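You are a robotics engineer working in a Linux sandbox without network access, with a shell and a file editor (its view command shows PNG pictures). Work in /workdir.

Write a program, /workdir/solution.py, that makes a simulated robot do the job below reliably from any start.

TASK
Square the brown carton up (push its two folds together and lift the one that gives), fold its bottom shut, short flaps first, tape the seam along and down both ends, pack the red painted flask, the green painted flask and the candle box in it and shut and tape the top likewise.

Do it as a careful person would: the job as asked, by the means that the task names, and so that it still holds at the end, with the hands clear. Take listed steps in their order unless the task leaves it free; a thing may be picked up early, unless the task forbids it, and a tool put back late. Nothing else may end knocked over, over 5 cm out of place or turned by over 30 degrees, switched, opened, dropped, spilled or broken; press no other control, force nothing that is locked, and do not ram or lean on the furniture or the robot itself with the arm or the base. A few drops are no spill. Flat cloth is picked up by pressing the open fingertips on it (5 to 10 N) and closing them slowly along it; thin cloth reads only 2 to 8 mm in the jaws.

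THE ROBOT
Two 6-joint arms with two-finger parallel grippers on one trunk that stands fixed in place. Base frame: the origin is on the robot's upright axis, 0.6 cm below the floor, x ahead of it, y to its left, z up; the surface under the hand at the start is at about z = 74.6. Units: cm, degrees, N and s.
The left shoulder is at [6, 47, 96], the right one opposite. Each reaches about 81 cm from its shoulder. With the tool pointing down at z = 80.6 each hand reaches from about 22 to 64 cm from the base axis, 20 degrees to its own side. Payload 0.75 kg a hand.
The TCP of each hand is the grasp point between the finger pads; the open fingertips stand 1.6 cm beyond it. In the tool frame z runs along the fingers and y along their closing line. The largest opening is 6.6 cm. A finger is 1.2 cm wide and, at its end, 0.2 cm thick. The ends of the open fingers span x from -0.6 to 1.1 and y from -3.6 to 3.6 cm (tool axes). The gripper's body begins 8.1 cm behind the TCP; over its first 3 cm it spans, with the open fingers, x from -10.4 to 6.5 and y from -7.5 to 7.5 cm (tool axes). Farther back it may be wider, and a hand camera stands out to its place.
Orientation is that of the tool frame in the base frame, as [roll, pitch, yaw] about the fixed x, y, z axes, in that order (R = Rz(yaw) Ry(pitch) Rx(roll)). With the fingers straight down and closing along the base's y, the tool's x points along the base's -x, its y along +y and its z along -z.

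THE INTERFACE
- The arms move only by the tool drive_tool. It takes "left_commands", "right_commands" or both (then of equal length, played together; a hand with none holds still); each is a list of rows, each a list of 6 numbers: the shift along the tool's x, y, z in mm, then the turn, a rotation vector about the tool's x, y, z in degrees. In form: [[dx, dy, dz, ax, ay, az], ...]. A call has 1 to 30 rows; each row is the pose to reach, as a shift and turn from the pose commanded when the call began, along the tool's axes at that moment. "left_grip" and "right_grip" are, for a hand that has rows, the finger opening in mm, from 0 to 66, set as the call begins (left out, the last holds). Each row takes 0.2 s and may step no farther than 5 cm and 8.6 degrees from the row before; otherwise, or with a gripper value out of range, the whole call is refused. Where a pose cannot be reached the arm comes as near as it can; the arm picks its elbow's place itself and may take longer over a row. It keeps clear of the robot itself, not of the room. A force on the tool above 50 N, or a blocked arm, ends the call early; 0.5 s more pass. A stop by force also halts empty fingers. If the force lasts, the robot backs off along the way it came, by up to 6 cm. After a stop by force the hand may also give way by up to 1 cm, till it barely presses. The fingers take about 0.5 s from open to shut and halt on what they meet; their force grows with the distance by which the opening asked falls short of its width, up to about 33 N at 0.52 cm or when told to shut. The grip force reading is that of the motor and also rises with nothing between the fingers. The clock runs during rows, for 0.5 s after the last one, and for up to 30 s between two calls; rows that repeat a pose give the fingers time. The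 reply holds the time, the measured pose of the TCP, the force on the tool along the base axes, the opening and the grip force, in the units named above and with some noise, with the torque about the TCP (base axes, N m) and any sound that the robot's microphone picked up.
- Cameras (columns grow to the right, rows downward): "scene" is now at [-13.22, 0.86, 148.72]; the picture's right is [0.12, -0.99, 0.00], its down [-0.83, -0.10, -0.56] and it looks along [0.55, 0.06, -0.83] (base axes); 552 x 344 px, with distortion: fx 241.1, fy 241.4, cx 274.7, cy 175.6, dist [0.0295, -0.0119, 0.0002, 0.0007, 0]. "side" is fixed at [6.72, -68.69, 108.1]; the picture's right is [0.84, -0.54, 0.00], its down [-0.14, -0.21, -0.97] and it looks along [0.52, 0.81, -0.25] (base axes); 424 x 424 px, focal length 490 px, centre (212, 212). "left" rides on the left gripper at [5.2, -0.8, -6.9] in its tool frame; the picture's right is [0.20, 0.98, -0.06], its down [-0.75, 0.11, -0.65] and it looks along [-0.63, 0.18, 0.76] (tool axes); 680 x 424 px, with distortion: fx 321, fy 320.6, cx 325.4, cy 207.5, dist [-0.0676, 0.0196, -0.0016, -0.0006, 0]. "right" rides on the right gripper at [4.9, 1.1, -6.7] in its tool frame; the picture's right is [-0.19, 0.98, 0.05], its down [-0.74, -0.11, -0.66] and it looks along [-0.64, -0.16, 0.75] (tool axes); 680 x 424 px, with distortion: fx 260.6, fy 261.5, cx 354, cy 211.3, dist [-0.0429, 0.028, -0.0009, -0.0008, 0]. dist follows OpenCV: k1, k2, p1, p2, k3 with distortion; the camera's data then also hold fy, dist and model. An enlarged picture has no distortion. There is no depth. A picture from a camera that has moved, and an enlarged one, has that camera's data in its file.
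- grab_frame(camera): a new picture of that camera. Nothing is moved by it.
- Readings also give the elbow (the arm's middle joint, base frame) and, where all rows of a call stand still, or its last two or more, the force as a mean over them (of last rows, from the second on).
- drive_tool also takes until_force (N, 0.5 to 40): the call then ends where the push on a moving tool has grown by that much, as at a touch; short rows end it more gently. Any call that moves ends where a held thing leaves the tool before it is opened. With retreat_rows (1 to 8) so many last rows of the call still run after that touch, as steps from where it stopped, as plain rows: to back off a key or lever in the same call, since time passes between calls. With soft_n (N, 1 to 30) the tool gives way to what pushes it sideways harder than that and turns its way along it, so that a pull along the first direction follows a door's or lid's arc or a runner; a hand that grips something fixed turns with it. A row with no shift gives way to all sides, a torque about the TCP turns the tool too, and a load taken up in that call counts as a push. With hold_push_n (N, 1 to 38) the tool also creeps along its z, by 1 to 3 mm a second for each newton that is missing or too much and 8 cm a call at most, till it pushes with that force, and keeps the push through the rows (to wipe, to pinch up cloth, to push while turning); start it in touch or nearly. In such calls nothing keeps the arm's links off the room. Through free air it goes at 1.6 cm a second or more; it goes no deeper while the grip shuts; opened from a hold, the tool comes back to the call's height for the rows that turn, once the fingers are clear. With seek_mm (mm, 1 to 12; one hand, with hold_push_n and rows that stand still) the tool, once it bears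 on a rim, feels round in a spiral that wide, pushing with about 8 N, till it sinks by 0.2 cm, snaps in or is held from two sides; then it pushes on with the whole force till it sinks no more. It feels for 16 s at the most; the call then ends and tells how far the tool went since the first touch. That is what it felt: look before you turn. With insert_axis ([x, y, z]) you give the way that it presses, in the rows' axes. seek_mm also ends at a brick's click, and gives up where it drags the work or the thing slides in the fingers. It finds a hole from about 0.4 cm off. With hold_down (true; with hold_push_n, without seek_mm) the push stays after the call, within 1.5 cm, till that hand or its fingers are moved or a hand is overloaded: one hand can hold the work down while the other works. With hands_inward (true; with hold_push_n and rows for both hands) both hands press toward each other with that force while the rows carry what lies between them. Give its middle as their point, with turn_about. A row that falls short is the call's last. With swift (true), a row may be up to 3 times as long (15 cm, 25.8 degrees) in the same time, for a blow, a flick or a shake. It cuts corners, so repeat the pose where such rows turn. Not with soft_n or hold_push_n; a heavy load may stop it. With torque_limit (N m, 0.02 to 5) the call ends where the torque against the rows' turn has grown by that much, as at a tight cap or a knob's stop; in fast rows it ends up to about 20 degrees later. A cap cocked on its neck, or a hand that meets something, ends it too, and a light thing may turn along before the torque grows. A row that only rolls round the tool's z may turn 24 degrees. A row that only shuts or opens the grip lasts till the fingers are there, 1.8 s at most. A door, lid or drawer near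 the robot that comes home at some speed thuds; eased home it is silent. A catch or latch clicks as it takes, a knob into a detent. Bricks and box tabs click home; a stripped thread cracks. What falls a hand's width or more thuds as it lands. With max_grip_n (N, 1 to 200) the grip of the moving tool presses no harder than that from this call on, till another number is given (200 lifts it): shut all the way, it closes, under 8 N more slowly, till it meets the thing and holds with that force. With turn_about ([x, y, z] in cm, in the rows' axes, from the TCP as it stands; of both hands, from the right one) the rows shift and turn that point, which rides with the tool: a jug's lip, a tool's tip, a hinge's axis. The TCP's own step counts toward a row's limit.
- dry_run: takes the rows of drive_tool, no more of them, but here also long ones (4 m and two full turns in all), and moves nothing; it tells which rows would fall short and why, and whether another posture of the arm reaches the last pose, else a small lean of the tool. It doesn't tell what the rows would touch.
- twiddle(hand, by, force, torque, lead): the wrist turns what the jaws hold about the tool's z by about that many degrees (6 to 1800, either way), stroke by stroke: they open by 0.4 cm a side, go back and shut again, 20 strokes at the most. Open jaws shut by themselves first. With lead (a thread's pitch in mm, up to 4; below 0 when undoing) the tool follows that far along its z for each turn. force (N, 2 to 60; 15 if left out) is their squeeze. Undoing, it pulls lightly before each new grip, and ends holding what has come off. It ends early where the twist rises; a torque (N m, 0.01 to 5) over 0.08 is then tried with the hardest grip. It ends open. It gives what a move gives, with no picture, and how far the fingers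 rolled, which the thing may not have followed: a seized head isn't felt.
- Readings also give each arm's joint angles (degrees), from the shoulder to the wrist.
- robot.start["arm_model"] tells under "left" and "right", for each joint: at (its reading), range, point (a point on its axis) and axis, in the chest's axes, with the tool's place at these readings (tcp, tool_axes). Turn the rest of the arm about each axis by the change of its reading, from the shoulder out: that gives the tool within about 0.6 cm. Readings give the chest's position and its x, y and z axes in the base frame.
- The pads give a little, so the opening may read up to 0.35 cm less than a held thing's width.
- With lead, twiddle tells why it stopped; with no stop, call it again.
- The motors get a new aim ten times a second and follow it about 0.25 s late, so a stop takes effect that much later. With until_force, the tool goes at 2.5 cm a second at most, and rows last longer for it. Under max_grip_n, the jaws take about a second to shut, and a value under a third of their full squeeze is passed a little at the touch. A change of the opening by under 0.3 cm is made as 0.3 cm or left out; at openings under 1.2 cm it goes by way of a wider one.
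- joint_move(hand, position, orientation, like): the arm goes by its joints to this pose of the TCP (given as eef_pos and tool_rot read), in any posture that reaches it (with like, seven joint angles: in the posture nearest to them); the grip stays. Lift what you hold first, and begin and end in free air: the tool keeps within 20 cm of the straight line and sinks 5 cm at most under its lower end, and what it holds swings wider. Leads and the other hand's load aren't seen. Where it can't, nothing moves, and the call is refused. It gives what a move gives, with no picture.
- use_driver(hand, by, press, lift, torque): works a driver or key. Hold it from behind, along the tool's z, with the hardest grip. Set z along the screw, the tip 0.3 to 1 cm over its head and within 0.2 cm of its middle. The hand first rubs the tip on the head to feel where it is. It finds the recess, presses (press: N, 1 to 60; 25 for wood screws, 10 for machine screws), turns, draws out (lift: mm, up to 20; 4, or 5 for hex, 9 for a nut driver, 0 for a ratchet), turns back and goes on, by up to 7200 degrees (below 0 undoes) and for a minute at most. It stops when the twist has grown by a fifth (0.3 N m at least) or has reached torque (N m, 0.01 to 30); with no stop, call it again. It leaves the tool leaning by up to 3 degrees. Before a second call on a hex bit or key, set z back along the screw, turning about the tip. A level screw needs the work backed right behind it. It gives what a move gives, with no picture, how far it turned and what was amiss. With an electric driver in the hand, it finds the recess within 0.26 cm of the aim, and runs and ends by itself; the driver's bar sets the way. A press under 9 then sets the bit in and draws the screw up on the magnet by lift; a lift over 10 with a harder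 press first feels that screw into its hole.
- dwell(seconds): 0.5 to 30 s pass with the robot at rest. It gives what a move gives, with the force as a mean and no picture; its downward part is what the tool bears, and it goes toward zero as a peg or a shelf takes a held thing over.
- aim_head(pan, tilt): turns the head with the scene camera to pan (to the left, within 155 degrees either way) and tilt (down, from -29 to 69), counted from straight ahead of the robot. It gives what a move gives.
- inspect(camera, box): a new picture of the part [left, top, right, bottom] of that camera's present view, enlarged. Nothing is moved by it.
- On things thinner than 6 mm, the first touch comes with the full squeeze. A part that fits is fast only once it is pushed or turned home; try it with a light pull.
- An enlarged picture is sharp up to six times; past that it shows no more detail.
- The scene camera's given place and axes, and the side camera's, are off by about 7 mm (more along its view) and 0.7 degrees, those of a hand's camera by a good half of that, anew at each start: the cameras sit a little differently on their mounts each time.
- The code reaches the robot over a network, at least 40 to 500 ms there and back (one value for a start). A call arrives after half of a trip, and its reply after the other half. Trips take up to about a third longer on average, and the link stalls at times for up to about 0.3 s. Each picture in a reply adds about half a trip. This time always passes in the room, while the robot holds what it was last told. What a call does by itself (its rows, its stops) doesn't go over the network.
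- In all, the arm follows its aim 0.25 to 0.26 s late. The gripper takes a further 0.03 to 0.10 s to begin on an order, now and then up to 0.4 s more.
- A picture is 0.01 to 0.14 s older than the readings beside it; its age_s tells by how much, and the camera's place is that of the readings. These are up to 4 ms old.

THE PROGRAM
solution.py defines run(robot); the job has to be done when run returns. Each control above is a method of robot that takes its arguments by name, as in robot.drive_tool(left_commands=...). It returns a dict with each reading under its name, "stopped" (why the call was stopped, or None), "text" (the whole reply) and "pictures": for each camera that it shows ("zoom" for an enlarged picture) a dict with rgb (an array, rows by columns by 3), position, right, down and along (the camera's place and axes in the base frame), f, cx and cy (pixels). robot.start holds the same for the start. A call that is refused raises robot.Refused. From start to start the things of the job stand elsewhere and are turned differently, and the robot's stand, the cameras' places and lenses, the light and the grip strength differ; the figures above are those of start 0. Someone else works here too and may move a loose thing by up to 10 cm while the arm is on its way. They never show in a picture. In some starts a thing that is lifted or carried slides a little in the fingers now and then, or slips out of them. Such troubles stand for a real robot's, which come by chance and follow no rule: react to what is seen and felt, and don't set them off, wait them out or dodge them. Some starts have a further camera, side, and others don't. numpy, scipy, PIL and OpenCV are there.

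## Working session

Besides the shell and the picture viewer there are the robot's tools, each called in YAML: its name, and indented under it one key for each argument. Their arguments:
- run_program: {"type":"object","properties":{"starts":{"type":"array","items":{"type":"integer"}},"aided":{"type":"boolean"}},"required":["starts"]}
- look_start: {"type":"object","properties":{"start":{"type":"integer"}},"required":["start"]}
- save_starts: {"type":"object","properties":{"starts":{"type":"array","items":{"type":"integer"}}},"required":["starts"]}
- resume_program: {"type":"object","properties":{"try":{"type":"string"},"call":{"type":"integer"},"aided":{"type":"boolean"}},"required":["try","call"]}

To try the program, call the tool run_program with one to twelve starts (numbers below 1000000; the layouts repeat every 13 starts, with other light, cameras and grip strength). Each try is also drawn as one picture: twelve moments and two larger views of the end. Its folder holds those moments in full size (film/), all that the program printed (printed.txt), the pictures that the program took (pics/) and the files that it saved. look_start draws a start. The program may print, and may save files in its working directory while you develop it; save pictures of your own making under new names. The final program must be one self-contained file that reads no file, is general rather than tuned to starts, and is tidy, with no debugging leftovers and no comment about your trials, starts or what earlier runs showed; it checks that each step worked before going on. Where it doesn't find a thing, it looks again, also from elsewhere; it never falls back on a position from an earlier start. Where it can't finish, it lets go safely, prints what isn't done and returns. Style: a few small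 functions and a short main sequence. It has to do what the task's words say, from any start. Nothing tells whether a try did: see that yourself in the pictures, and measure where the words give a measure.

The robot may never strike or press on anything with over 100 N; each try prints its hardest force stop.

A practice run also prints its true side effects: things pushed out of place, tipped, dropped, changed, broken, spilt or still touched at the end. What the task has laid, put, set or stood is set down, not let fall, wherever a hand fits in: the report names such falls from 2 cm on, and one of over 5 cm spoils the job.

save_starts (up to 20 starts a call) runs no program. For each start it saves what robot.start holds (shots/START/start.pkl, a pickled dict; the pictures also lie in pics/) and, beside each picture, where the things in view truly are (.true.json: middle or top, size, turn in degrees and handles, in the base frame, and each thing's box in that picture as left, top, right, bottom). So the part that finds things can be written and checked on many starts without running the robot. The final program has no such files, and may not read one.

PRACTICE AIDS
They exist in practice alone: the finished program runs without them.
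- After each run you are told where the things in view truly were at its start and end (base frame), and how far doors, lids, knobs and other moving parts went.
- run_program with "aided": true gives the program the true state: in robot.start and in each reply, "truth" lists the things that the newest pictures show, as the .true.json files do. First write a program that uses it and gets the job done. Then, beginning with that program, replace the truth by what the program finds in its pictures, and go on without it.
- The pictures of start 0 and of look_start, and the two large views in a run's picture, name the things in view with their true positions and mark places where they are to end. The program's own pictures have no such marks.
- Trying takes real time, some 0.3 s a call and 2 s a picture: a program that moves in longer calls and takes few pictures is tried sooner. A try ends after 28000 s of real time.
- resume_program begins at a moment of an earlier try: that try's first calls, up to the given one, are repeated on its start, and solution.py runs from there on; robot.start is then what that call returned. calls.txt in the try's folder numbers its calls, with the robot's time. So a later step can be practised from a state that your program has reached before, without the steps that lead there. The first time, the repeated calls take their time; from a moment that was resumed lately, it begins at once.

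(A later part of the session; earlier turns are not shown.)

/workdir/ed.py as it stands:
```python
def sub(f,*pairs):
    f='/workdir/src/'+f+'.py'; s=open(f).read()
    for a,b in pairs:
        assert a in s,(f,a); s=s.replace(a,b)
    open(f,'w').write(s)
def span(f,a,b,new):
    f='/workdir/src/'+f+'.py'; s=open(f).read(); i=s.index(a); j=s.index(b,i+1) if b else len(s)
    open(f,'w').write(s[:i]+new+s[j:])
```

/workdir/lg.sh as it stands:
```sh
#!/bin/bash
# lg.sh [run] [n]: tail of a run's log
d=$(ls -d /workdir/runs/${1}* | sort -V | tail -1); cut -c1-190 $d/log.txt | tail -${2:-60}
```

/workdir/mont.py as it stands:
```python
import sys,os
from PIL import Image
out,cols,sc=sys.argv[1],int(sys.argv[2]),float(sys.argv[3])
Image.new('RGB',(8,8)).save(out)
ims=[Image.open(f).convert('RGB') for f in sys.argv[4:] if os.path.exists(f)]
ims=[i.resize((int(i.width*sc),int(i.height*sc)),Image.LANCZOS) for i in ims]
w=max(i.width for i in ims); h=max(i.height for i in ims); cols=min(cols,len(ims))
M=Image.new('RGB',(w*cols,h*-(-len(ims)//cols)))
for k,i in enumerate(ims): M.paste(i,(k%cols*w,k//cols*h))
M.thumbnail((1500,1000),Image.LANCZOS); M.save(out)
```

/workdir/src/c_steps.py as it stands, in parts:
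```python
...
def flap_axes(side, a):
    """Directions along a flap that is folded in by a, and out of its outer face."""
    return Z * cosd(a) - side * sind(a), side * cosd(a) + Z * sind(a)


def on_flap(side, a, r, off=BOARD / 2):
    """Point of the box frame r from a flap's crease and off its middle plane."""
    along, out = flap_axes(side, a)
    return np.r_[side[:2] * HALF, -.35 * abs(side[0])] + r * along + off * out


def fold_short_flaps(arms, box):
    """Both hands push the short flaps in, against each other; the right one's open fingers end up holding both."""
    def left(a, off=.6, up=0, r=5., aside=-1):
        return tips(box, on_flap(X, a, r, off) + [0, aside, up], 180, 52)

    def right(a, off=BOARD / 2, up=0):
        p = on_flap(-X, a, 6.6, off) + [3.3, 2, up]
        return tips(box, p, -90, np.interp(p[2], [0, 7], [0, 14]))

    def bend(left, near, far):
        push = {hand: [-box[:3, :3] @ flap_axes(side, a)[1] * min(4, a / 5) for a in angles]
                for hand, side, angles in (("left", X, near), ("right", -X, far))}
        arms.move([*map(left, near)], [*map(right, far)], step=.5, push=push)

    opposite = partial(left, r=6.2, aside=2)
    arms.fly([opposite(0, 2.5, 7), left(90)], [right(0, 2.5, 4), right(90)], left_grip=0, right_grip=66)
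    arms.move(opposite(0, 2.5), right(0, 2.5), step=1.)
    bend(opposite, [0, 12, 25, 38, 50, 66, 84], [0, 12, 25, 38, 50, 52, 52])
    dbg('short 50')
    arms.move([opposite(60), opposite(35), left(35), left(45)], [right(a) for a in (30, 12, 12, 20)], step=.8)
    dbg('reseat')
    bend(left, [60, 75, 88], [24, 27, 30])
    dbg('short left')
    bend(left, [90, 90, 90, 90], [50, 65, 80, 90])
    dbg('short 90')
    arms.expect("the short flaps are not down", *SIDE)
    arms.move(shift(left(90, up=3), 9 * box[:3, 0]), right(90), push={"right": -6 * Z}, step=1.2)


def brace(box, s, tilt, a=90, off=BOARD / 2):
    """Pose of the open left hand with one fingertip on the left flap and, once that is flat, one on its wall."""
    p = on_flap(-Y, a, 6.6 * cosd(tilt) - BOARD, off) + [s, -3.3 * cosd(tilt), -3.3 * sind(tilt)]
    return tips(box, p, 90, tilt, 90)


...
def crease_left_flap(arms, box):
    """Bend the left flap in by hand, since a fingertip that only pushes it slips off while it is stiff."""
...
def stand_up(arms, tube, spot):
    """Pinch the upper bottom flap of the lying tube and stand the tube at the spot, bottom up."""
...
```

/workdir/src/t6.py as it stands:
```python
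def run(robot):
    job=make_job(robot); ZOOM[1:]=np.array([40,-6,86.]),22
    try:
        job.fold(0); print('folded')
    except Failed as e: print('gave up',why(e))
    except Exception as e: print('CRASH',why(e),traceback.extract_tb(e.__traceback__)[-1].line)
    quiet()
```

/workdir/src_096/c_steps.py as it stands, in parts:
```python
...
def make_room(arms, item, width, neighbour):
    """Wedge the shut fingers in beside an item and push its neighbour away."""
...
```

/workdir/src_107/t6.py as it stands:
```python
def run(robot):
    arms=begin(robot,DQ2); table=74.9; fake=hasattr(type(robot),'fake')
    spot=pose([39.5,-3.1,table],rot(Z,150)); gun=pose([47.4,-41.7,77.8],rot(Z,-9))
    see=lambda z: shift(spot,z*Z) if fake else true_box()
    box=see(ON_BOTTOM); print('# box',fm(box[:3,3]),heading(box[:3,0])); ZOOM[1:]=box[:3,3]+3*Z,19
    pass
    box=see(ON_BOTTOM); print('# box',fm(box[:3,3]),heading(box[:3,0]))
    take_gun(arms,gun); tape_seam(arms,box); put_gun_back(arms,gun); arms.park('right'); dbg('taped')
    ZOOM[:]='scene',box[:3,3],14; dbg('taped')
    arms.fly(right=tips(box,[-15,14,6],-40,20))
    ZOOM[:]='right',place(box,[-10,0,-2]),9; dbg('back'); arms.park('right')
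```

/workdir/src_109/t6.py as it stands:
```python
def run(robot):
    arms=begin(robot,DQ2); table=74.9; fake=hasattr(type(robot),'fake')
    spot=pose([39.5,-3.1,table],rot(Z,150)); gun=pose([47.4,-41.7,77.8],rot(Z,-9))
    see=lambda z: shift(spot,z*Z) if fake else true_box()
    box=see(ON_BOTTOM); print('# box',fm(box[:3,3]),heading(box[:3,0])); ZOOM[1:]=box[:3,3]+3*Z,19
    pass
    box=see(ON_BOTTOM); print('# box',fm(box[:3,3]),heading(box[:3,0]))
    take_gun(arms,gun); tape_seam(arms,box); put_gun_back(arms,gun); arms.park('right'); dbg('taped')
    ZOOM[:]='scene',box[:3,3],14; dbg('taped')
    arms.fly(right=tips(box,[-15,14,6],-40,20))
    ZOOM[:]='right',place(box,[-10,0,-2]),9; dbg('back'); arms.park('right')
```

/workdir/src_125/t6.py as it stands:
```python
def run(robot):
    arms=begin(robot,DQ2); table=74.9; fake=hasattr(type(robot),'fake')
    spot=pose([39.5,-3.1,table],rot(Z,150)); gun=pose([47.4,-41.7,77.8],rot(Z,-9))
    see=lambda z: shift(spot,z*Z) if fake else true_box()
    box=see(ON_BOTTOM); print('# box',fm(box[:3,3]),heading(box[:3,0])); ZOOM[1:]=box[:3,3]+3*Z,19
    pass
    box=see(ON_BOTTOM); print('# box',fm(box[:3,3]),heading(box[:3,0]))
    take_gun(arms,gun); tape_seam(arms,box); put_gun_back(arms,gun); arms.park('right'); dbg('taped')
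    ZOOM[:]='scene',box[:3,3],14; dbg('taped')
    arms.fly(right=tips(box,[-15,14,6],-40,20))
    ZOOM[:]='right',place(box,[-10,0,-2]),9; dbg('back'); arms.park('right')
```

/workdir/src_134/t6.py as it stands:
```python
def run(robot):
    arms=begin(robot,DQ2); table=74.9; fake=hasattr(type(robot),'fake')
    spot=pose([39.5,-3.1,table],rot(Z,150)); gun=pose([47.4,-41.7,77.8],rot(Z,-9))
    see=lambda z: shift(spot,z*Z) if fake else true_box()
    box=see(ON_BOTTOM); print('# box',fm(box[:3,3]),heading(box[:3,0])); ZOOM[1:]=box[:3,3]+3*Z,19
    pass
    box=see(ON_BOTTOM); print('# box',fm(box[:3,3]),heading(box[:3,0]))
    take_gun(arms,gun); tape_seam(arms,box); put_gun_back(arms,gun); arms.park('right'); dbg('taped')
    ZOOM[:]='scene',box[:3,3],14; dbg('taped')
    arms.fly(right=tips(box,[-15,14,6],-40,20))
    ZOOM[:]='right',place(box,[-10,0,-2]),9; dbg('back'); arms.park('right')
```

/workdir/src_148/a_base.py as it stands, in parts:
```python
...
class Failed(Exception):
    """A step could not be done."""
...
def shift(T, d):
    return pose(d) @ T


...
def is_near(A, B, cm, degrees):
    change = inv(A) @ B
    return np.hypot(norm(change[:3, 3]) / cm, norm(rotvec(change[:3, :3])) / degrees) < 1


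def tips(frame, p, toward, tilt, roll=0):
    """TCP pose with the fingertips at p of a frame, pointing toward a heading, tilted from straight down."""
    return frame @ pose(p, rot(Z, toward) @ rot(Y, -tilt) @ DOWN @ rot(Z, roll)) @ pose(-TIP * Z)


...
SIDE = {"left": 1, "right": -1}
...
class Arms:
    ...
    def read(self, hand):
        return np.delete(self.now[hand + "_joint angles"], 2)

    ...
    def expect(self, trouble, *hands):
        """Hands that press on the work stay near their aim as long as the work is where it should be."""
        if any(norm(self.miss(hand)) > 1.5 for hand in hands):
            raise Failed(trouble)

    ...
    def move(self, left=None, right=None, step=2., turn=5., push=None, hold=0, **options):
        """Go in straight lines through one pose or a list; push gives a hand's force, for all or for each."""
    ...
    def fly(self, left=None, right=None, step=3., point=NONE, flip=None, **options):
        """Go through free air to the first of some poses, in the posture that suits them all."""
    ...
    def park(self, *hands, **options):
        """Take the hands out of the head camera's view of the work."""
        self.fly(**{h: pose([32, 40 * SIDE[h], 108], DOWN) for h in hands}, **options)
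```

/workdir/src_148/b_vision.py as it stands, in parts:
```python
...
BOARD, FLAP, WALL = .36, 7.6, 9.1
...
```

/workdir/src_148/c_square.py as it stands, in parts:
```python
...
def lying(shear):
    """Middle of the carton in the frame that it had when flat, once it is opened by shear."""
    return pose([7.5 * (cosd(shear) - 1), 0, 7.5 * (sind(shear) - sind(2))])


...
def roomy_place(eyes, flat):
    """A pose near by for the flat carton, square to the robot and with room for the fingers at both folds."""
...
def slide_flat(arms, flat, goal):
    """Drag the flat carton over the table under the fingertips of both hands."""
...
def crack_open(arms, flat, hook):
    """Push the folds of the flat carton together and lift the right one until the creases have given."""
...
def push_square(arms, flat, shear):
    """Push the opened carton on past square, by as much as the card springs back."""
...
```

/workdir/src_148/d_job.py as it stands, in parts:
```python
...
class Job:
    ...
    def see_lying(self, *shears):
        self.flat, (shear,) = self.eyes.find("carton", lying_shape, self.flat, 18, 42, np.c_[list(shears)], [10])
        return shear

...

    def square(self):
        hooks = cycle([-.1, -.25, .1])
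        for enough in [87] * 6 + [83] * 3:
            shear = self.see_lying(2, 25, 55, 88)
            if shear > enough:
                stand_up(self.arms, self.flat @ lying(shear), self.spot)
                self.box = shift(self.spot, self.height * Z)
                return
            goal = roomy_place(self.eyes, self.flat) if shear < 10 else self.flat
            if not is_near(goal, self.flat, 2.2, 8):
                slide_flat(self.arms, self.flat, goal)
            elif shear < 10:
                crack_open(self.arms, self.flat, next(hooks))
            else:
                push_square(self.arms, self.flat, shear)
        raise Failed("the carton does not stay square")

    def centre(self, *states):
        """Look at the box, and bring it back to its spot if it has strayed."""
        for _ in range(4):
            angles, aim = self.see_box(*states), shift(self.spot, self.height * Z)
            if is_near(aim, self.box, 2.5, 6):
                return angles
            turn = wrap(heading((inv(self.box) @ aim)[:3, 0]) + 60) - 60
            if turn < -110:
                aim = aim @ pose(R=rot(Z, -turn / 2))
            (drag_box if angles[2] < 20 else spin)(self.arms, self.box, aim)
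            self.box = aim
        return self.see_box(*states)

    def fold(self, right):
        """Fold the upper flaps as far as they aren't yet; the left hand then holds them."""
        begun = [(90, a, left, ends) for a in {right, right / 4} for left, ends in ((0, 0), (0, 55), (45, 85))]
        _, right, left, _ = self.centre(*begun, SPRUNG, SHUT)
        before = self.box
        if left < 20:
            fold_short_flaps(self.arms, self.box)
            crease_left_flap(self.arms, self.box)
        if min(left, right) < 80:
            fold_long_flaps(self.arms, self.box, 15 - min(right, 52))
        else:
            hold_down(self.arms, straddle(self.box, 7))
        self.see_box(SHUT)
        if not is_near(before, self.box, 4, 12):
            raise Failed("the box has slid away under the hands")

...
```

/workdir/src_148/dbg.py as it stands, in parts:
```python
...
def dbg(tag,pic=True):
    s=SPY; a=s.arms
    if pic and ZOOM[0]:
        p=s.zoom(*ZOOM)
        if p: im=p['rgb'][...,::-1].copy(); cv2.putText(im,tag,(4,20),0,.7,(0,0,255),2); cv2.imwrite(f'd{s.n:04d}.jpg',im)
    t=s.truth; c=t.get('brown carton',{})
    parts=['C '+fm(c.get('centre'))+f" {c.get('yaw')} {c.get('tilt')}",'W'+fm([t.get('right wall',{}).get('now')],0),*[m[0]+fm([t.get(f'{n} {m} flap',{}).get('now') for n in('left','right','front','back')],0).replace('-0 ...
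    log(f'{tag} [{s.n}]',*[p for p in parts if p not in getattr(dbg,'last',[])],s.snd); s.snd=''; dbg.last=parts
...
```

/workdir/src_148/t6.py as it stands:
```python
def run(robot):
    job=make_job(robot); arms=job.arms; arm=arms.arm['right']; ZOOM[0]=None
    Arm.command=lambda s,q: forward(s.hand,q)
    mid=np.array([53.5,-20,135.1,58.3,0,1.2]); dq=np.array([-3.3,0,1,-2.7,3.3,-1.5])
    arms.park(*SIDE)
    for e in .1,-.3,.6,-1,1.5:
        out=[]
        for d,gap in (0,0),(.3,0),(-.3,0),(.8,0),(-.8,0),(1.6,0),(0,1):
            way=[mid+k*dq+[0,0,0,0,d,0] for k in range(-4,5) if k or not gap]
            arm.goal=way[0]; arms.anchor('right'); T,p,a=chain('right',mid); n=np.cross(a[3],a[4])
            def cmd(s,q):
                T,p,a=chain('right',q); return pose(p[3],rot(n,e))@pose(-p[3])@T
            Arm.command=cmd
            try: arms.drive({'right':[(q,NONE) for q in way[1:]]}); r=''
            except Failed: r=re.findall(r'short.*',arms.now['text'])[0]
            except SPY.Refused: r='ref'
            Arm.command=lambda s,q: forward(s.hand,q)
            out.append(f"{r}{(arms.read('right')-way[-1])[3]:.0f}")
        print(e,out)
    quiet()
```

```bash
cd /workdir && cat > /tmp/e.py <<'E'
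exec(open('ed.py').read())
span('c_steps','def fold_short_flaps','def brace','''def fold_short_flaps(arms, box):
    """Both hands crease the short flaps, pushing against each other; the right one's open fingers then hold both."""
    def left(a, off=.6, up=0, r=5., aside=-1):
        return tips(box, on_flap(X, a, r, off) + [0, aside, up], 180, 52)

    def right(a, off=BOARD / 2, up=0, r=6.6, inward=3.3):
        p = on_flap(-X, a, r, off) + [inward, 2, up]
        return tips(box, p, -90, np.interp(p[2], [0, 7], [0, 20]))

    def bend(left, right, near, far):
        push = {hand: [-box[:3, :3] @ flap_axes(side, a)[1] * min(4, (a - angles[0]) / 6) for a in angles]
                for hand, side, angles in (("left", X, near), ("right", -X, far))}
        arms.move([*map(left, near)], [*map(right, far)], step=.5, push=push)
        dbg('short')
        arms.expect("the short flaps are not down", *SIDE)

    near, far = partial(left, r=6.2, aside=2), partial(right, r=6.2, inward=-.2)
    arms.fly([near(0, 2.5, 7), left(90)], [far(0, 2.5, 4), right(90)], left_grip=0, right_grip=0)
    arms.move(near(0, 2.5), far(0, 2.5), step=1.)
    bend(near, far, range(0, 91, 15), range(0, 91, 15))
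    arms.move([near(65), near(35)], [far(65), far(35), far(25, up=1)], step=.8)
    arms.move(left(35), right(25, up=1), right_grip=66)
    dbg('reseat')
    bend(left, right, [45, 60, 75, 86, 90, 90], [40, 48, 57, 68, 80, 90])
    arms.move(shift(left(90, up=3), 9 * box[:3, 0]), right(90), push={"right": -6 * Z}, step=1.2)


''')
E
python3 /tmp/e.py; ./mk.sh src/t6.py 139 124
```

```text
(no output)
```

resume_program:
  try: "139_start138"
  call: 124
  aided: true

```text
start 138: the program ran to its end; ended at 314 s after 17 calls; force stops 0; side effects: carton right bottom is still touched; carton left bottom is still touched; carton back bottom is still touched; picture: runs/158_start138/film.png
truly, at the start (base frame, cm): brown carton middle [47.0, -7.4, 74.0], turned -95.0 degrees; red painted flask middle [42.3, 24.7, 76.0], turned 86.0 degrees; brown carton inside top [43.0, -7.0, 81.7], turned -95.0 degrees; green painted flask middle [50.5, 26.2, 76.0], turned -99.0 degrees; candle box middle [59.6, 25.7, 75.9], turned 111.0 degrees; order tray middle [51.3, 25.8, 74.7], turned -90.0 degrees; brown carton left bottom flap middle [39.2, -4.2, 74.7], turned to 0.0 degrees (shut 90.0, open 0.0); brown carton front bottom flap middle [38.6, -6.7, 74.0], turned to 0.0 degrees (shut 90.0, open 0.0); brown carton back bottom flap middle [37.4, -21.6, 74.9], turned to 0.0 degrees (shut 90.0, open 0.0); brown carton right bottom flap middle [37.5, -24.1, 74.3], turned to -0.0 degrees (shut 90.0, open 0.0); brown carton left wall middle [47.2, -4.9, 74.7], turned to 2.0 degrees (shut 90.0, open 0.0); brown carton back wall middle [45.7, -22.3, 74.9], turned to 178.0 degrees (shut 90.0, open 0.0); brown carton right wall middle [45.5, -24.8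, 74.3], turned to 2.0 degrees (shut 90.0, open 0.0); brown carton left top flap middle [55.2, -5.6, 74.7], turned to 0.0 degrees (shut 90.0, open 0.0); brown carton front top flap middle [55.3, -8.1, 74.0], turned to 0.0 degrees (shut 90.0, open 0.0); brown carton back top flap middle [54.1, -23.0, 74.9], turned to 0.0 degrees (shut 90.0, open 0.0)
truly, at the end (base frame, cm): brown carton middle [46.4, -4.1, 86.0], turned 172.0 degrees; red painted flask middle [42.3, 24.7, 76.0], turned 86.0 degrees; brown carton inside top [45.3, -11.7, 90.0], turned 172.0 degrees; green painted flask middle [50.5, 26.2, 76.0], turned -99.0 degrees; candle box middle [59.6, 25.7, 75.9], turned 111.0 degrees; brown carton back bottom flap middle [31.2, -4.6, 94.3], turned to -13.0 degrees (shut 90.0, open 0.0); brown carton front bottom flap middle [46.4, -3.6, 94.4], turned to -7.4 degrees (shut 90.0, open 0.0); brown carton left bottom flap middle [48.7, -5.0, 94.0], turned to 7.6 degrees (shut 90.0, open 0.0); brown carton right bottom flap middle [28.9, -2.9, 93.9], turned to 8.8 degrees (shut 90.0, open 0.0); brown carton left wall middle [48.7, -5.5, 86.0], turned to 5.3 degrees (shut 90.0, open 0.0); brown carton back wall middle [31.3, -3.7, 86.0], turned to 174.7 degrees (shut 90.0, open 0.0); brown carton right wall middle [28.9, -2.3, 86.0], turned to 5.3 degrees (shut 90.0, open 0.0); brown carton left top flap middle [48.7, -5.5, 78.0], turned to 0.0 degrees (shut 90.0, open 0.0); brown carton front top flap middle [46.4, -4.1, 77.6], turned to 0.3 degrees (shut 90.0, open 0.0); brown carton back top flap middle [31.3, -3.7, 77.6], turned to 0.9 degrees (shut 90.0, open 0.0); brown carton right top flap middle [29.0, -2.2, 78.0], turned to -1.4 degrees (shut 90.0,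 open 0.0)
truly, parts that move: brown carton left bottom flap turns from 90 (shut) to 0 (open) degrees: 0 at the start, 0 to 7.6 on the way, 7.6 at the end; brown carton front bottom flap turns from 90 (shut) to 0 (open) degrees: 0 at the start, -7.4 to 0.4 on the way, -7.4 at the end; brown carton back bottom flap turns from 90 (shut) to 0 (open) degrees: 0 at the start, -13 to 0.3 on the way, -13 at the end; brown carton right bottom flap turns from 90 (shut) to 0 (open) degrees: -0 at the start, -0 to 8.8 on the way, 8.8 at the end; brown carton left wall turns from 90 (shut) to 0 (open) degrees: 2 at the start, 2 to 89.7 on the way, 5.3 at the end; brown carton back wall turns from 90 (shut) to 0 (open) degrees: 178 at the start, 90.3 to 178 on the way, 174.7 at the end; brown carton right wall turns from 90 (shut) to 0 (open) degrees: 2 at the start, 2 to 89.7 on the way, 5.3 at the end; brown carton left top flap turns from 90 (shut) to 0 (open) degrees: 0 at the start, 0 to 0 on the way, 0 at the end
gave up 140 fold>fold_short_flaps>bend>expect the short flaps are not down
```

```bash
cd /workdir && ./lg.sh 158 30; python3 mont.py /tmp/a.png 3 1 $(ls runs/158*/d0*[0-9].jpg | head -3)
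```

```text
# box [129] 41.7,-4.9,90.8 147 (91,-1,2,-0) s0.90
short [135] C 46.6,-1.1,86.0 -158.0 90 W14 b4,2,-3,-2 t0,0,0,0 l-0.1,-0.4,0.2 r0.4,-0.2,0.6  
reseat [138] C 45.6,0.0,86.6 174.0 95 W27 b4,3,-4,-2 t0,0,0,1 l-0.1,-0.0,-0.1 r0.4,-0.3,-0.3 
short [140] C 46.4,-4.1,86.0 172.0 90 W5 b7,9,-7,-13 t0,-1,0,1 l-1.3,-1.7,2.3 r3.1,-2.1,1.3 
gave up 140 fold>fold_short_flaps>bend>expect the short flaps are not down
```

View /tmp/a.png

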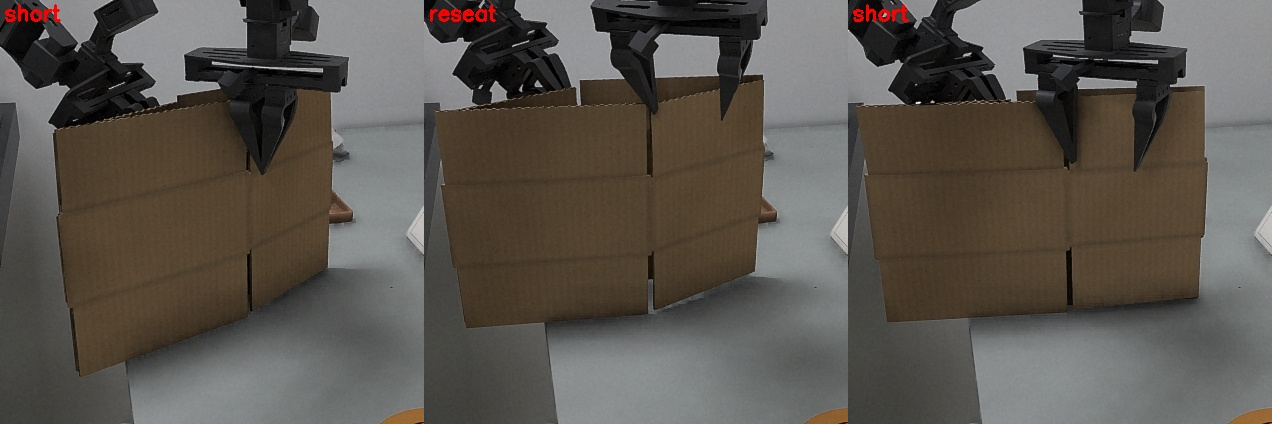

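```bash
cd /workdir && cat > /tmp/e.py <<'E'
exec(open('ed.py').read())
span('c_steps','def fold_short_flaps','def brace','''def on_near_flap(box, a, off=.6, up=0, r=5., aside=-1):
    """Pose of the shut left hand on the near short flap."""
    return tips(box, on_flap(X, a, r, off) + [0, aside, up], 180, 52)


def on_far_flap(box, a, off=BOARD / 2, up=0):
    """Pose of the open right hand with one fingertip on the far short flap and, once that is flat, one on the near."""
    p = on_flap(-X, a, 6.6, off) + [3.3, 2, up]
    return tips(box, p, -90, np.interp(p[2], [0, 7], [0, 14]))


def bend_short_flaps(arms, box, near, far, rest, **spot):
    """Push both short flaps through some angles; rest gives the angles at which they stand by themselves."""
    push = {hand: [-box[:3, :3] @ flap_axes(side, a)[1] * np.clip((a - free) / 7, 0, 4) for a in angles]
            for hand, side, angles, free in zip(SIDE, (X, -X), (near, far), rest)}
    arms.move([on_near_flap(box, a, **spot) for a in near], [on_far_flap(box, a) for a in far], step=.5, push=push)
    dbg('short')


def crease_short_flaps(arms, box):
    """Bend the stiff short flaps in, at first pushing straight against each other so that the box stays square."""
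    left, right = partial(on_near_flap, box), partial(on_far_flap, box)
    opposite = partial(left, r=6.2, aside=2)
    arms.fly([opposite(0, 2.5, 7), left(90)], [right(0, 2.5, 4), right(90)], left_grip=0, right_grip=66)
    arms.move(opposite(0, 2.5), right(0, 2.5), step=1.)
    bend_short_flaps(arms, box, [0, 12, 25, 38, 50, 66, 82], [0, 12, 25, 38, 50], (-3, -3), r=6.2, aside=2)
    arms.move([opposite(60), opposite(35), left(35)], [right(30), right(15)], step=.8)
    bend_short_flaps(arms, box, [45, 65, 85, 88], [20, 35, 50, 65, 80, 90], (45, 23), r=4.5)
    arms.move([left(90, up=9), shift(left(90, up=11), 7 * box[:3, 0])], right(90, up=10), step=1.)
    arms.park(*SIDE)


def hold_short_flaps(arms, box):
    """Press the creased short flaps flat; the right hand stays on them."""
    left, right = partial(on_near_flap, box), partial(on_far_flap, box)
    arms.fly([left(35, up=8), left(90)], [right(35, up=5), right(90)], left_grip=0, right_grip=66)
    arms.move(left(35), right(35), step=1.)
    bend_short_flaps(arms, box, [50, 70, 86, 90], [42, 54, 66, 78, 90], (50, 50))
    arms.expect("the short flaps are not down", *SIDE)
    arms.move(shift(left(90, up=3), 9 * box[:3, 0]), right(90), push={"right": -6 * Z}, step=1.2)


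''')
sub('d_job',("""        before = self.box
        if left < 20:
            fold_short_flaps(self.arms, self.box)
            crease_left_flap(self.arms, self.box)
""","""        if left < 20:
            crease_short_flaps(self.arms, self.box)
            self.centre(*begun)
            hold_short_flaps(self.arms, self.box)
            crease_left_flap(self.arms, self.box)
        before = self.box
"""))
E
python3 /tmp/e.py; ./mk.sh src/t6.py 139 124
```

```text
(no output)
```

resume_program:
  try: "139_start138"
  call: 124
  aided: true

```text
start 138: the program ran to its end; ended at 419 s after 60 calls; force stops 0; side effects: carton back bottom is still touched; carton front bottom is still touched; picture: runs/159_start138/film.png
truly, at the start (base frame, cm): brown carton middle [47.0, -7.4, 74.0], turned -95.0 degrees; red painted flask middle [42.3, 24.7, 76.0], turned 86.0 degrees; brown carton inside top [43.0, -7.0, 81.7], turned -95.0 degrees; green painted flask middle [50.5, 26.2, 76.0], turned -99.0 degrees; candle box middle [59.6, 25.7, 75.9], turned 111.0 degrees; order tray middle [51.3, 25.8, 74.7], turned -90.0 degrees; brown carton left bottom flap middle [39.2, -4.2, 74.7], turned to 0.0 degrees (shut 90.0, open 0.0); brown carton front bottom flap middle [38.6, -6.7, 74.0], turned to 0.0 degrees (shut 90.0, open 0.0); brown carton back bottom flap middle [37.4, -21.6, 74.9], turned to 0.0 degrees (shut 90.0, open 0.0); brown carton right bottom flap middle [37.5, -24.1, 74.3], turned to -0.0 degrees (shut 90.0, open 0.0); brown carton left wall middle [47.2, -4.9, 74.7], turned to 2.0 degrees (shut 90.0, open 0.0); brown carton back wall middle [45.7, -22.3, 74.9], turned to 178.0 degrees (shut 90.0, open 0.0);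 brown carton right wall middle [45.5, -24.8, 74.3], turned to 2.0 degrees (shut 90.0, open 0.0); brown carton left top flap middle [55.2, -5.6, 74.7], turned to 0.0 degrees (shut 90.0, open 0.0); brown carton front top flap middle [55.3, -8.1, 74.0], turned to 0.0 degrees (shut 90.0, open 0.0); brown carton back top flap middle [54.1, -23.0, 74.9], turned to 0.0 degrees (shut 90.0, open 0.0)
truly, at the end (base frame, cm): brown carton middle [46.0, 1.1, 86.0], turned 142.0 degrees; red painted flask middle [42.3, 24.7, 76.0], turned 86.0 degrees; green painted flask middle [50.5, 26.2, 76.0], turned -99.0 degrees; candle box middle [59.6, 25.7, 75.9], turned 111.0 degrees; brown carton right bottom flap middle [36.0, -0.9, 90.2], turned to 90.0 degrees (shut 90.0, open 0.0); brown carton right wall middle [33.0, 1.5, 86.0], turned to 87.8 degrees (shut 90.0, open 0.0); brown carton back bottom flap middle [38.5, -7.6, 90.5], turned to 90.3 degrees (shut 90.0, open 0.0); brown carton front bottom flap middle [43.7, -1.9, 90.5], turned to 90.3 degrees (shut 90.0, open 0.0); brown carton back wall middle [36.1, -10.6, 86.0], turned to 92.2 degrees (shut 90.0, open 0.0); brown carton left bottom flap middle [46.2, -8.6, 90.2], turned to 90.0 degrees (shut 90.0, open 0.0); brown carton right top flap middle [33.1, 1.5, 78.0], turned to 0.0 degrees (shut 90.0, open 0.0); brown carton back top flap middle [36.2, -10.6, 77.6], turned to 1.3 degrees (shut 90.0, open 0.0); brown carton front top flap middle [46.1, 1.2, 77.6], turned to -0.8 degrees (shut 90.0, open 0.0); brown carton left wall middle [49.1, -11.0, 86.0], turned to 87.8 degrees (shut 90.0, open 0.0); brown carton left top flap middle [49.1, -11.0, 78.0], turned to -0.0 degrees (shut 90.0, open 0.0); order tray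 middle [51.3, 25.8, 74.7], turned -90.0 degrees
truly, parts that move: brown carton left bottom flap turns from 90 (shut) to 0 (open) degrees: 0 at the start, 0 to 93.1 on the way, 90 at the end; brown carton front bottom flap turns from 90 (shut) to 0 (open) degrees: 0 at the start, 0 to 90.4 on the way, 90.3 at the end; brown carton back bottom flap turns from 90 (shut) to 0 (open) degrees: 0 at the start, -0.7 to 90.3 on the way, 90.3 at the end; brown carton right bottom flap turns from 90 (shut) to 0 (open) degrees: -0 at the start, -0 to 94.5 on the way, 90 at the end; brown carton left wall turns from 90 (shut) to 0 (open) degrees: 2 at the start, 2 to 89.7 on the way, 87.8 at the end; brown carton back wall turns from 90 (shut) to 0 (open) degrees: 178 at the start, 90.3 to 178 on the way, 92.2 at the end; brown carton right wall turns from 90 (shut) to 0 (open) degrees: 2 at the start, 2 to 89.7 on the way, 87.8 at the end; brown carton left top flap turns from 90 (shut) to 0 (open) degrees: 0 at the start, 0 to 0 on the way, -0 at the end
folded
```

```bash
cd /workdir && ./lg.sh 159 30; python3 mont.py /tmp/a.png 3 1 $(ls runs/159*/d0*[0-9].jpg | head -3)
```

```text
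# box [129] 41.7,-4.9,90.8 147 (91,-1,2,-0) s0.90
short [135] C 46.4,1.3,86.0 146.0 90 W88 b49,86,0,0 t0,0,1,0 l-0.0,-0.1,-0.2 r-0.2,0.1,-0.4  
short [138] C 46.3,1.3,86.0 146.0 90 b92,94,0,-1 l0.0,-0.1,-0.3 r-0.2,0.2,-0.4 
# box [142] 41.0,-4.3,90.8 142 (94,-3,2,55) s0.85
short [146] C 46.3,1.2,86.0 141.0 90 W87 b91,94,0,-1 l0.0,-0.1,-0.1 r-0.0,-0.2,-0.3 
long 1 [152] C 46.2,1.1,86.0 142.0 90 b93,92,62,-1 t0,0,0,0 l-0.0,-0.2,-0.1 r-0.0,-0.3,-0.5 
left flap [157] C 46.1,1.3,86.0 142.0 90 W88 b93,92,30,-1 l0.2,0.1,0.3 r-0.1,-0.2,-0.5 
  jm left 158 -0.2,-0.3,-0.2,0.2,0.0,-0.6 moved 0.1,0.0,-0.1,0.1,0.0,0.0 other 0.0
long 1 flat [164] C 46.1,1.2,86.0 142.0 90 b93,92,90,-1 l0.1,0.0,-0.3 r-0.1,-0.2,-0.6 
both flat [170] C 45.8,0.8,86.0 142.0 90 b90,90,90,90 t0,0,-4,4 l-0.2,-0.4,-0.2 r-0.1,0.1,0.1 
  jm left 172 -0.0,0.0,0.3,-0.1,0.4,-0.4 moved 0.0,-0.1,-0.1,0.0,-0.1,0.1 other 0.0
straddle [177] C 46.0,1.1,86.0 142.0 90 t0,0,-1,1 l-0.3,-0.1,0.0 
# box [181] 40.8,-4.6,90.8 143 (94,90,92,90) s0.84
folded
```

```bash
cd /workdir && python3 - <<'E'
exec(open('ed.py').read())
sub('c_steps',("""right(90, up=10), step=1.)
""","""right(90, up=10), step=1.)
    dbg('off')
"""))
E
./mk.sh src/t6.py 151 210
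```

```text
(no output)
```

resume_program:
  try: "150_start166"
  call: 176
  aided: true

```text
start 166: the program ran to its end; ended at 556 s after 61 calls; force stops 0; side effects: carton back bottom is still touched; carton front bottom is still touched; picture: runs/160_start166/film.png
truly, at the start (base frame, cm): brown carton middle [41.9, -7.1, 73.8], turned -88.0 degrees; red painted flask middle [36.4, 18.4, 75.8], turned 90.0 degrees; brown carton inside top [38.0, -7.3, 81.5], turned -88.0 degrees; green painted flask middle [45.2, 17.8, 75.8], turned -101.0 degrees; candle box middle [54.1, 17.4, 75.6], turned 82.0 degrees; order tray middle [45.1, 18.8, 74.5], turned -93.0 degrees; brown carton left bottom flap middle [33.9, -4.9, 74.5], turned to 0.0 degrees (shut 90.0, open 0.0); brown carton front bottom flap middle [33.6, -7.4, 73.8], turned to 0.0 degrees (shut 90.0, open 0.0); brown carton back bottom flap middle [34.1, -22.4, 74.7], turned to 0.0 degrees (shut 90.0, open 0.0); brown carton left wall middle [41.9, -4.6, 74.5], turned to 2.0 degrees (shut 90.0, open 0.0); brown carton right bottom flap middle [34.6, -24.9, 74.1], turned to -0.0 degrees (shut 90.0, open 0.0); brown carton back wall middle [42.5, -22.1, 74.7], turned to 178.0 degrees (shut 90.0, open 0.0); brown carton left top flap middle [49.8, -4.3, 74.5], turned to 0.0 degrees (shut 90.0, open 0.0); brown carton right wall middle [42.6, -24.6, 74.1], turned to 2.0 degrees (shut 90.0, open 0.0); brown carton front top flap middle [50.3, -6.8, 73.8], turned to 0.0 degrees (shut 90.0, open 0.0); brown carton back top flap middle [50.9, -21.8, 74.7], turned to 0.0 degrees (shut 90.0, open 0.0)
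truly, at the end (base frame, cm): brown carton middle [44.4, 0.5, 85.8], turned 144.0 degrees; red painted flask middle [36.4, 18.4, 75.8], turned 90.0 degrees; green painted flask middle [45.2, 17.8, 75.8], turned -101.0 degrees; candle box middle [54.1, 17.4, 75.6], turned 82.0 degrees; brown carton right bottom flap middle [34.6, -1.9, 90.0], turned to 90.0 degrees (shut 90.0, open 0.0); brown carton right wall middle [31.6, 0.4, 85.8], turned to 89.5 degrees (shut 90.0, open 0.0); brown carton back bottom flap middle [37.5, -8.7, 90.3], turned to 90.3 degrees (shut 90.0, open 0.0); brown carton front bottom flap middle [42.1, -2.5, 90.3], turned to 90.3 degrees (shut 90.0, open 0.0); brown carton back wall middle [35.2, -11.8, 85.8], turned to 90.5 degrees (shut 90.0, open 0.0); brown carton left bottom flap middle [45.0, -9.4, 90.0], turned to 90.0 degrees (shut 90.0, open 0.0); brown carton right top flap middle [31.6, 0.4, 77.8], turned to -0.0 degrees (shut 90.0, open 0.0); brown carton back top flap middle [35.3, -11.8, 77.4], turned to 0.7 degrees (shut 90.0, open 0.0); brown carton front top flap middle [44.3, 0.5, 77.4], turned to 0.8 degrees (shut 90.0, open 0.0); brown carton left wall middle [48.0, -11.7, 85.8], turned to 89.5 degrees (shut 90.0, open 0.0); brown carton left top flap middle [48.0, -11.7, 77.8], turned to 0.0 degrees (shut 90.0, open 0.0); order tray middle [45.1, 18.8, 74.5], turned -93.0 degrees
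truly, parts that move: brown carton left bottom flap turns from 90 (shut) to 0 (open) degrees: 0 at the start, 0 to 94.1 on the way, 90 at the end; brown carton front bottom flap turns from 90 (shut) to 0 (open) degrees: 0 at the start, 0 to 90.6 on the way, 90.3 at the end; brown carton back bottom flap turns from 90 (shut) to 0 (open) degrees: 0 at the start, -9 to 90.3 on the way, 90.3 at the end; brown carton left wall turns from 90 (shut) to 0 (open) degrees: 2 at the start, 2 to 135 on the way, 89.5 at the end; brown carton right bottom flap turns from 90 (shut) to 0 (open) degrees: -0 at the start, -0.1 to 93.7 on the way, 90 at the end; brown carton back wall turns from 90 (shut) to 0 (open) degrees: 178 at the start, 45 to 178 on the way, 90.5 at the end; brown carton left top flap turns from 90 (shut) to 0 (open) degrees: 0 at the start, 0 to 0 on the way, 0 at the end; brown carton right wall turns from 90 (shut) to 0 (open) degrees: 2 at the start, 2 to 135 on the way, 89.5 at the end
folded
```

```bash
cd /workdir && ./lg.sh 160 30; python3 mont.py /tmp/a.png 4 .9 $(ls runs/160*/d0*[0-9].jpg | head -4)
```

```text
# box [215] 40.5,-4.7,90.2 145 (90,-1,2,-1) s0.87
short [221] C 44.5,0.6,85.8 143.0 90 W90 b52,83,1,0 t0,0,2,0 l-0.2,-0.5,0.2 r-0.1,-0.1,-0.4  
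short [224] C 44.4,0.6,85.8 143.0 90 b92,92,1,0 t0,0,1,0 l-0.2,-0.6,-0.0 r0.1,-0.2,-0.4 
off [226] C 44.5,0.7,85.8 143.0 90 b47,51,1,0 l-0.0,-0.2,0.5 r-0.1,0.1,-0.3 
# box [229] 40.4,-4.8,90.2 145 (90,-1,2,55) s0.95
short [233] C 44.4,0.5,85.8 143.0 90 b93,94,1,0 t0,0,0,1 l-0.2,-0.7,-0.0 r0.1,-0.3,-0.5 
long 1 [239] C 44.4,0.5,85.8 144.0 90 b94,94,62,0 l-0.1,-0.6,0.1 r0.1,-0.2,-0.6 
left flap [244] b94,94,30,0 t0,0,1,1 l-0.1,-0.3,0.5 
  jm left 245 0.1,-0.2,-0.5,-0.2,-0.1,-0.2 moved 0.0,0.0,0.0,0.1,0.2,0.0 other 0.0
long 1 flat [251] C 44.3,0.5,85.8 144.0 90 b94,94,91,0 t0,0,0,1 l0.0,-0.1,-0.2 
both flat [257] C 44.1,0.1,85.8 144.0 90 b90,90,90,90 t0,0,-3,5 l-0.3,-0.4,-0.1 r0.1,0.3,0.3 
  jm left 259 -0.0,0.1,0.3,0.3,0.0,-0.5 moved 0.0,0.0,-0.2,0.0,0.0,0.1 other 0.0
straddle [264] C 44.4,0.5,85.8 144.0 90 t0,0,1,1 l-0.4,-0.3,0.1 r0.1,0.2,0.3 
# box [268] 40.3,-4.9,90.2 145 (91,90,91,90) s0.98
folded
```

View /tmp/a.png

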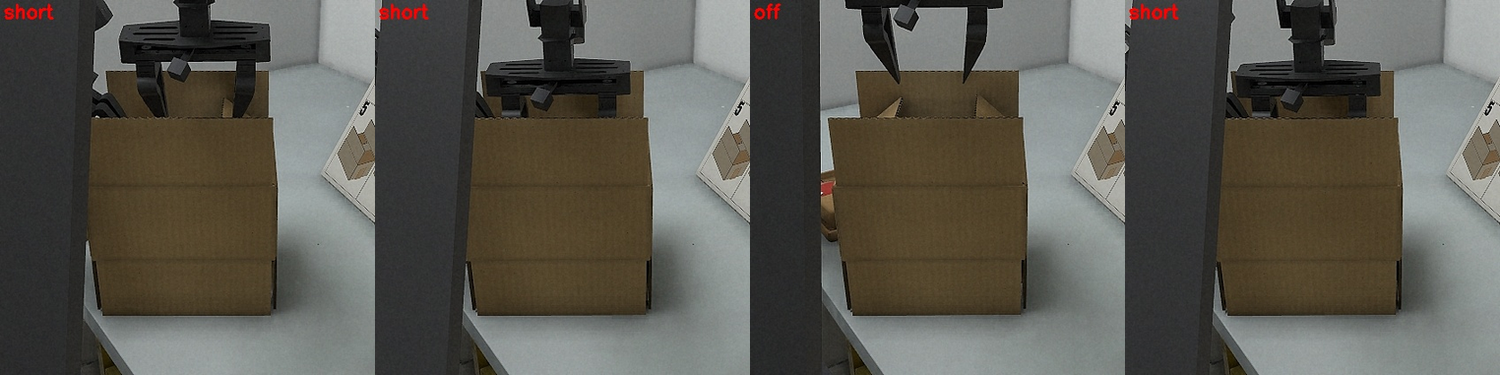

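```bash
cd /workdir && python3 - <<'E'
exec(open('ed.py').read())
span('d_job','    def square(self):','    def centre(','''    def make_room(self):
        """Slide the flat carton to where the fingers get at both its folds."""
        for cm in 2.2, 2.2, 3:
            goal = roomy_place(self.eyes, self.flat)
            if is_near(goal, self.flat, cm, 8):
                return
            slide_flat(self.arms, self.flat, goal)
            self.see_lying(2)

    def square(self):
        hooks = cycle([-.1, -.25, .1])
        for enough in [87] * 5 + [83] * 3:
            shear = self.see_lying(2, 25, 55, 88)
            if shear > enough:
                stand_up(self.arms, self.flat @ lying(shear), self.spot)
                self.box = shift(self.spot, self.height * Z)
                return
            if shear < 10:
                self.make_room()
                crack_open(self.arms, self.flat, next(hooks))
            else:
                push_square(self.arms, self.flat, shear)
        raise Failed("the carton does not stay square")

''')
E
cat runs/149_start160/printed.txt runs/150_start161/printed.txt; awk '$0 ~ / 6[3-9][0-9]\.| 70[0-9]\./' runs/149_start160/calls.txt | cut -c1-150 | head -50
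```

```text
Trying again at 699 s: the fingers missed it.
The box is packed, and taped shut at the bottom and the top.
Trying again at 662 s: the fingers missed it.
The box is packed, and taped shut at the bottom and the top.
246 630.4 s inspect
247 630.8 s inspect
248 632.6 s inspect
249 633.0 s inspect
250 635.0 s inspect
251 639.3 s drive_tool
252 642.4 s drive_tool
253 644.1 s drive_tool
254 646.8 s drive_tool
255 648.5 s drive_tool
256 650.2 s drive_tool
257 654.4 s drive_tool
258 654.6 s inspect
259 656.4 s inspect
260 656.7 s inspect
261 658.7 s inspect
262 659.1 s inspect
263 661.1 s inspect
264 664.8 s drive_tool
265 665.0 s inspect
266 667.7 s drive_tool
267 669.0 s drive_tool
268 673.0 s drive_tool
269 674.9 s drive_tool
270 676.8 s drive_tool
271 678.1 s drive_tool
272 679.9 s drive_tool
273 680.8 s joint_move
274 682.5 s drive_tool
275 683.5 s joint_move
276 685.0 s drive_tool
277 689.5 s drive_tool
278 693.5 s drive_tool
279 697.6 s drive_tool
280 699.3 s drive_tool
281 699.6 s inspect
282 700.7 s inspect
283 704.6 s drive_tool
284 704.8 s grab_frame
285 708.5 s drive_tool
286 708.7 s inspect
```

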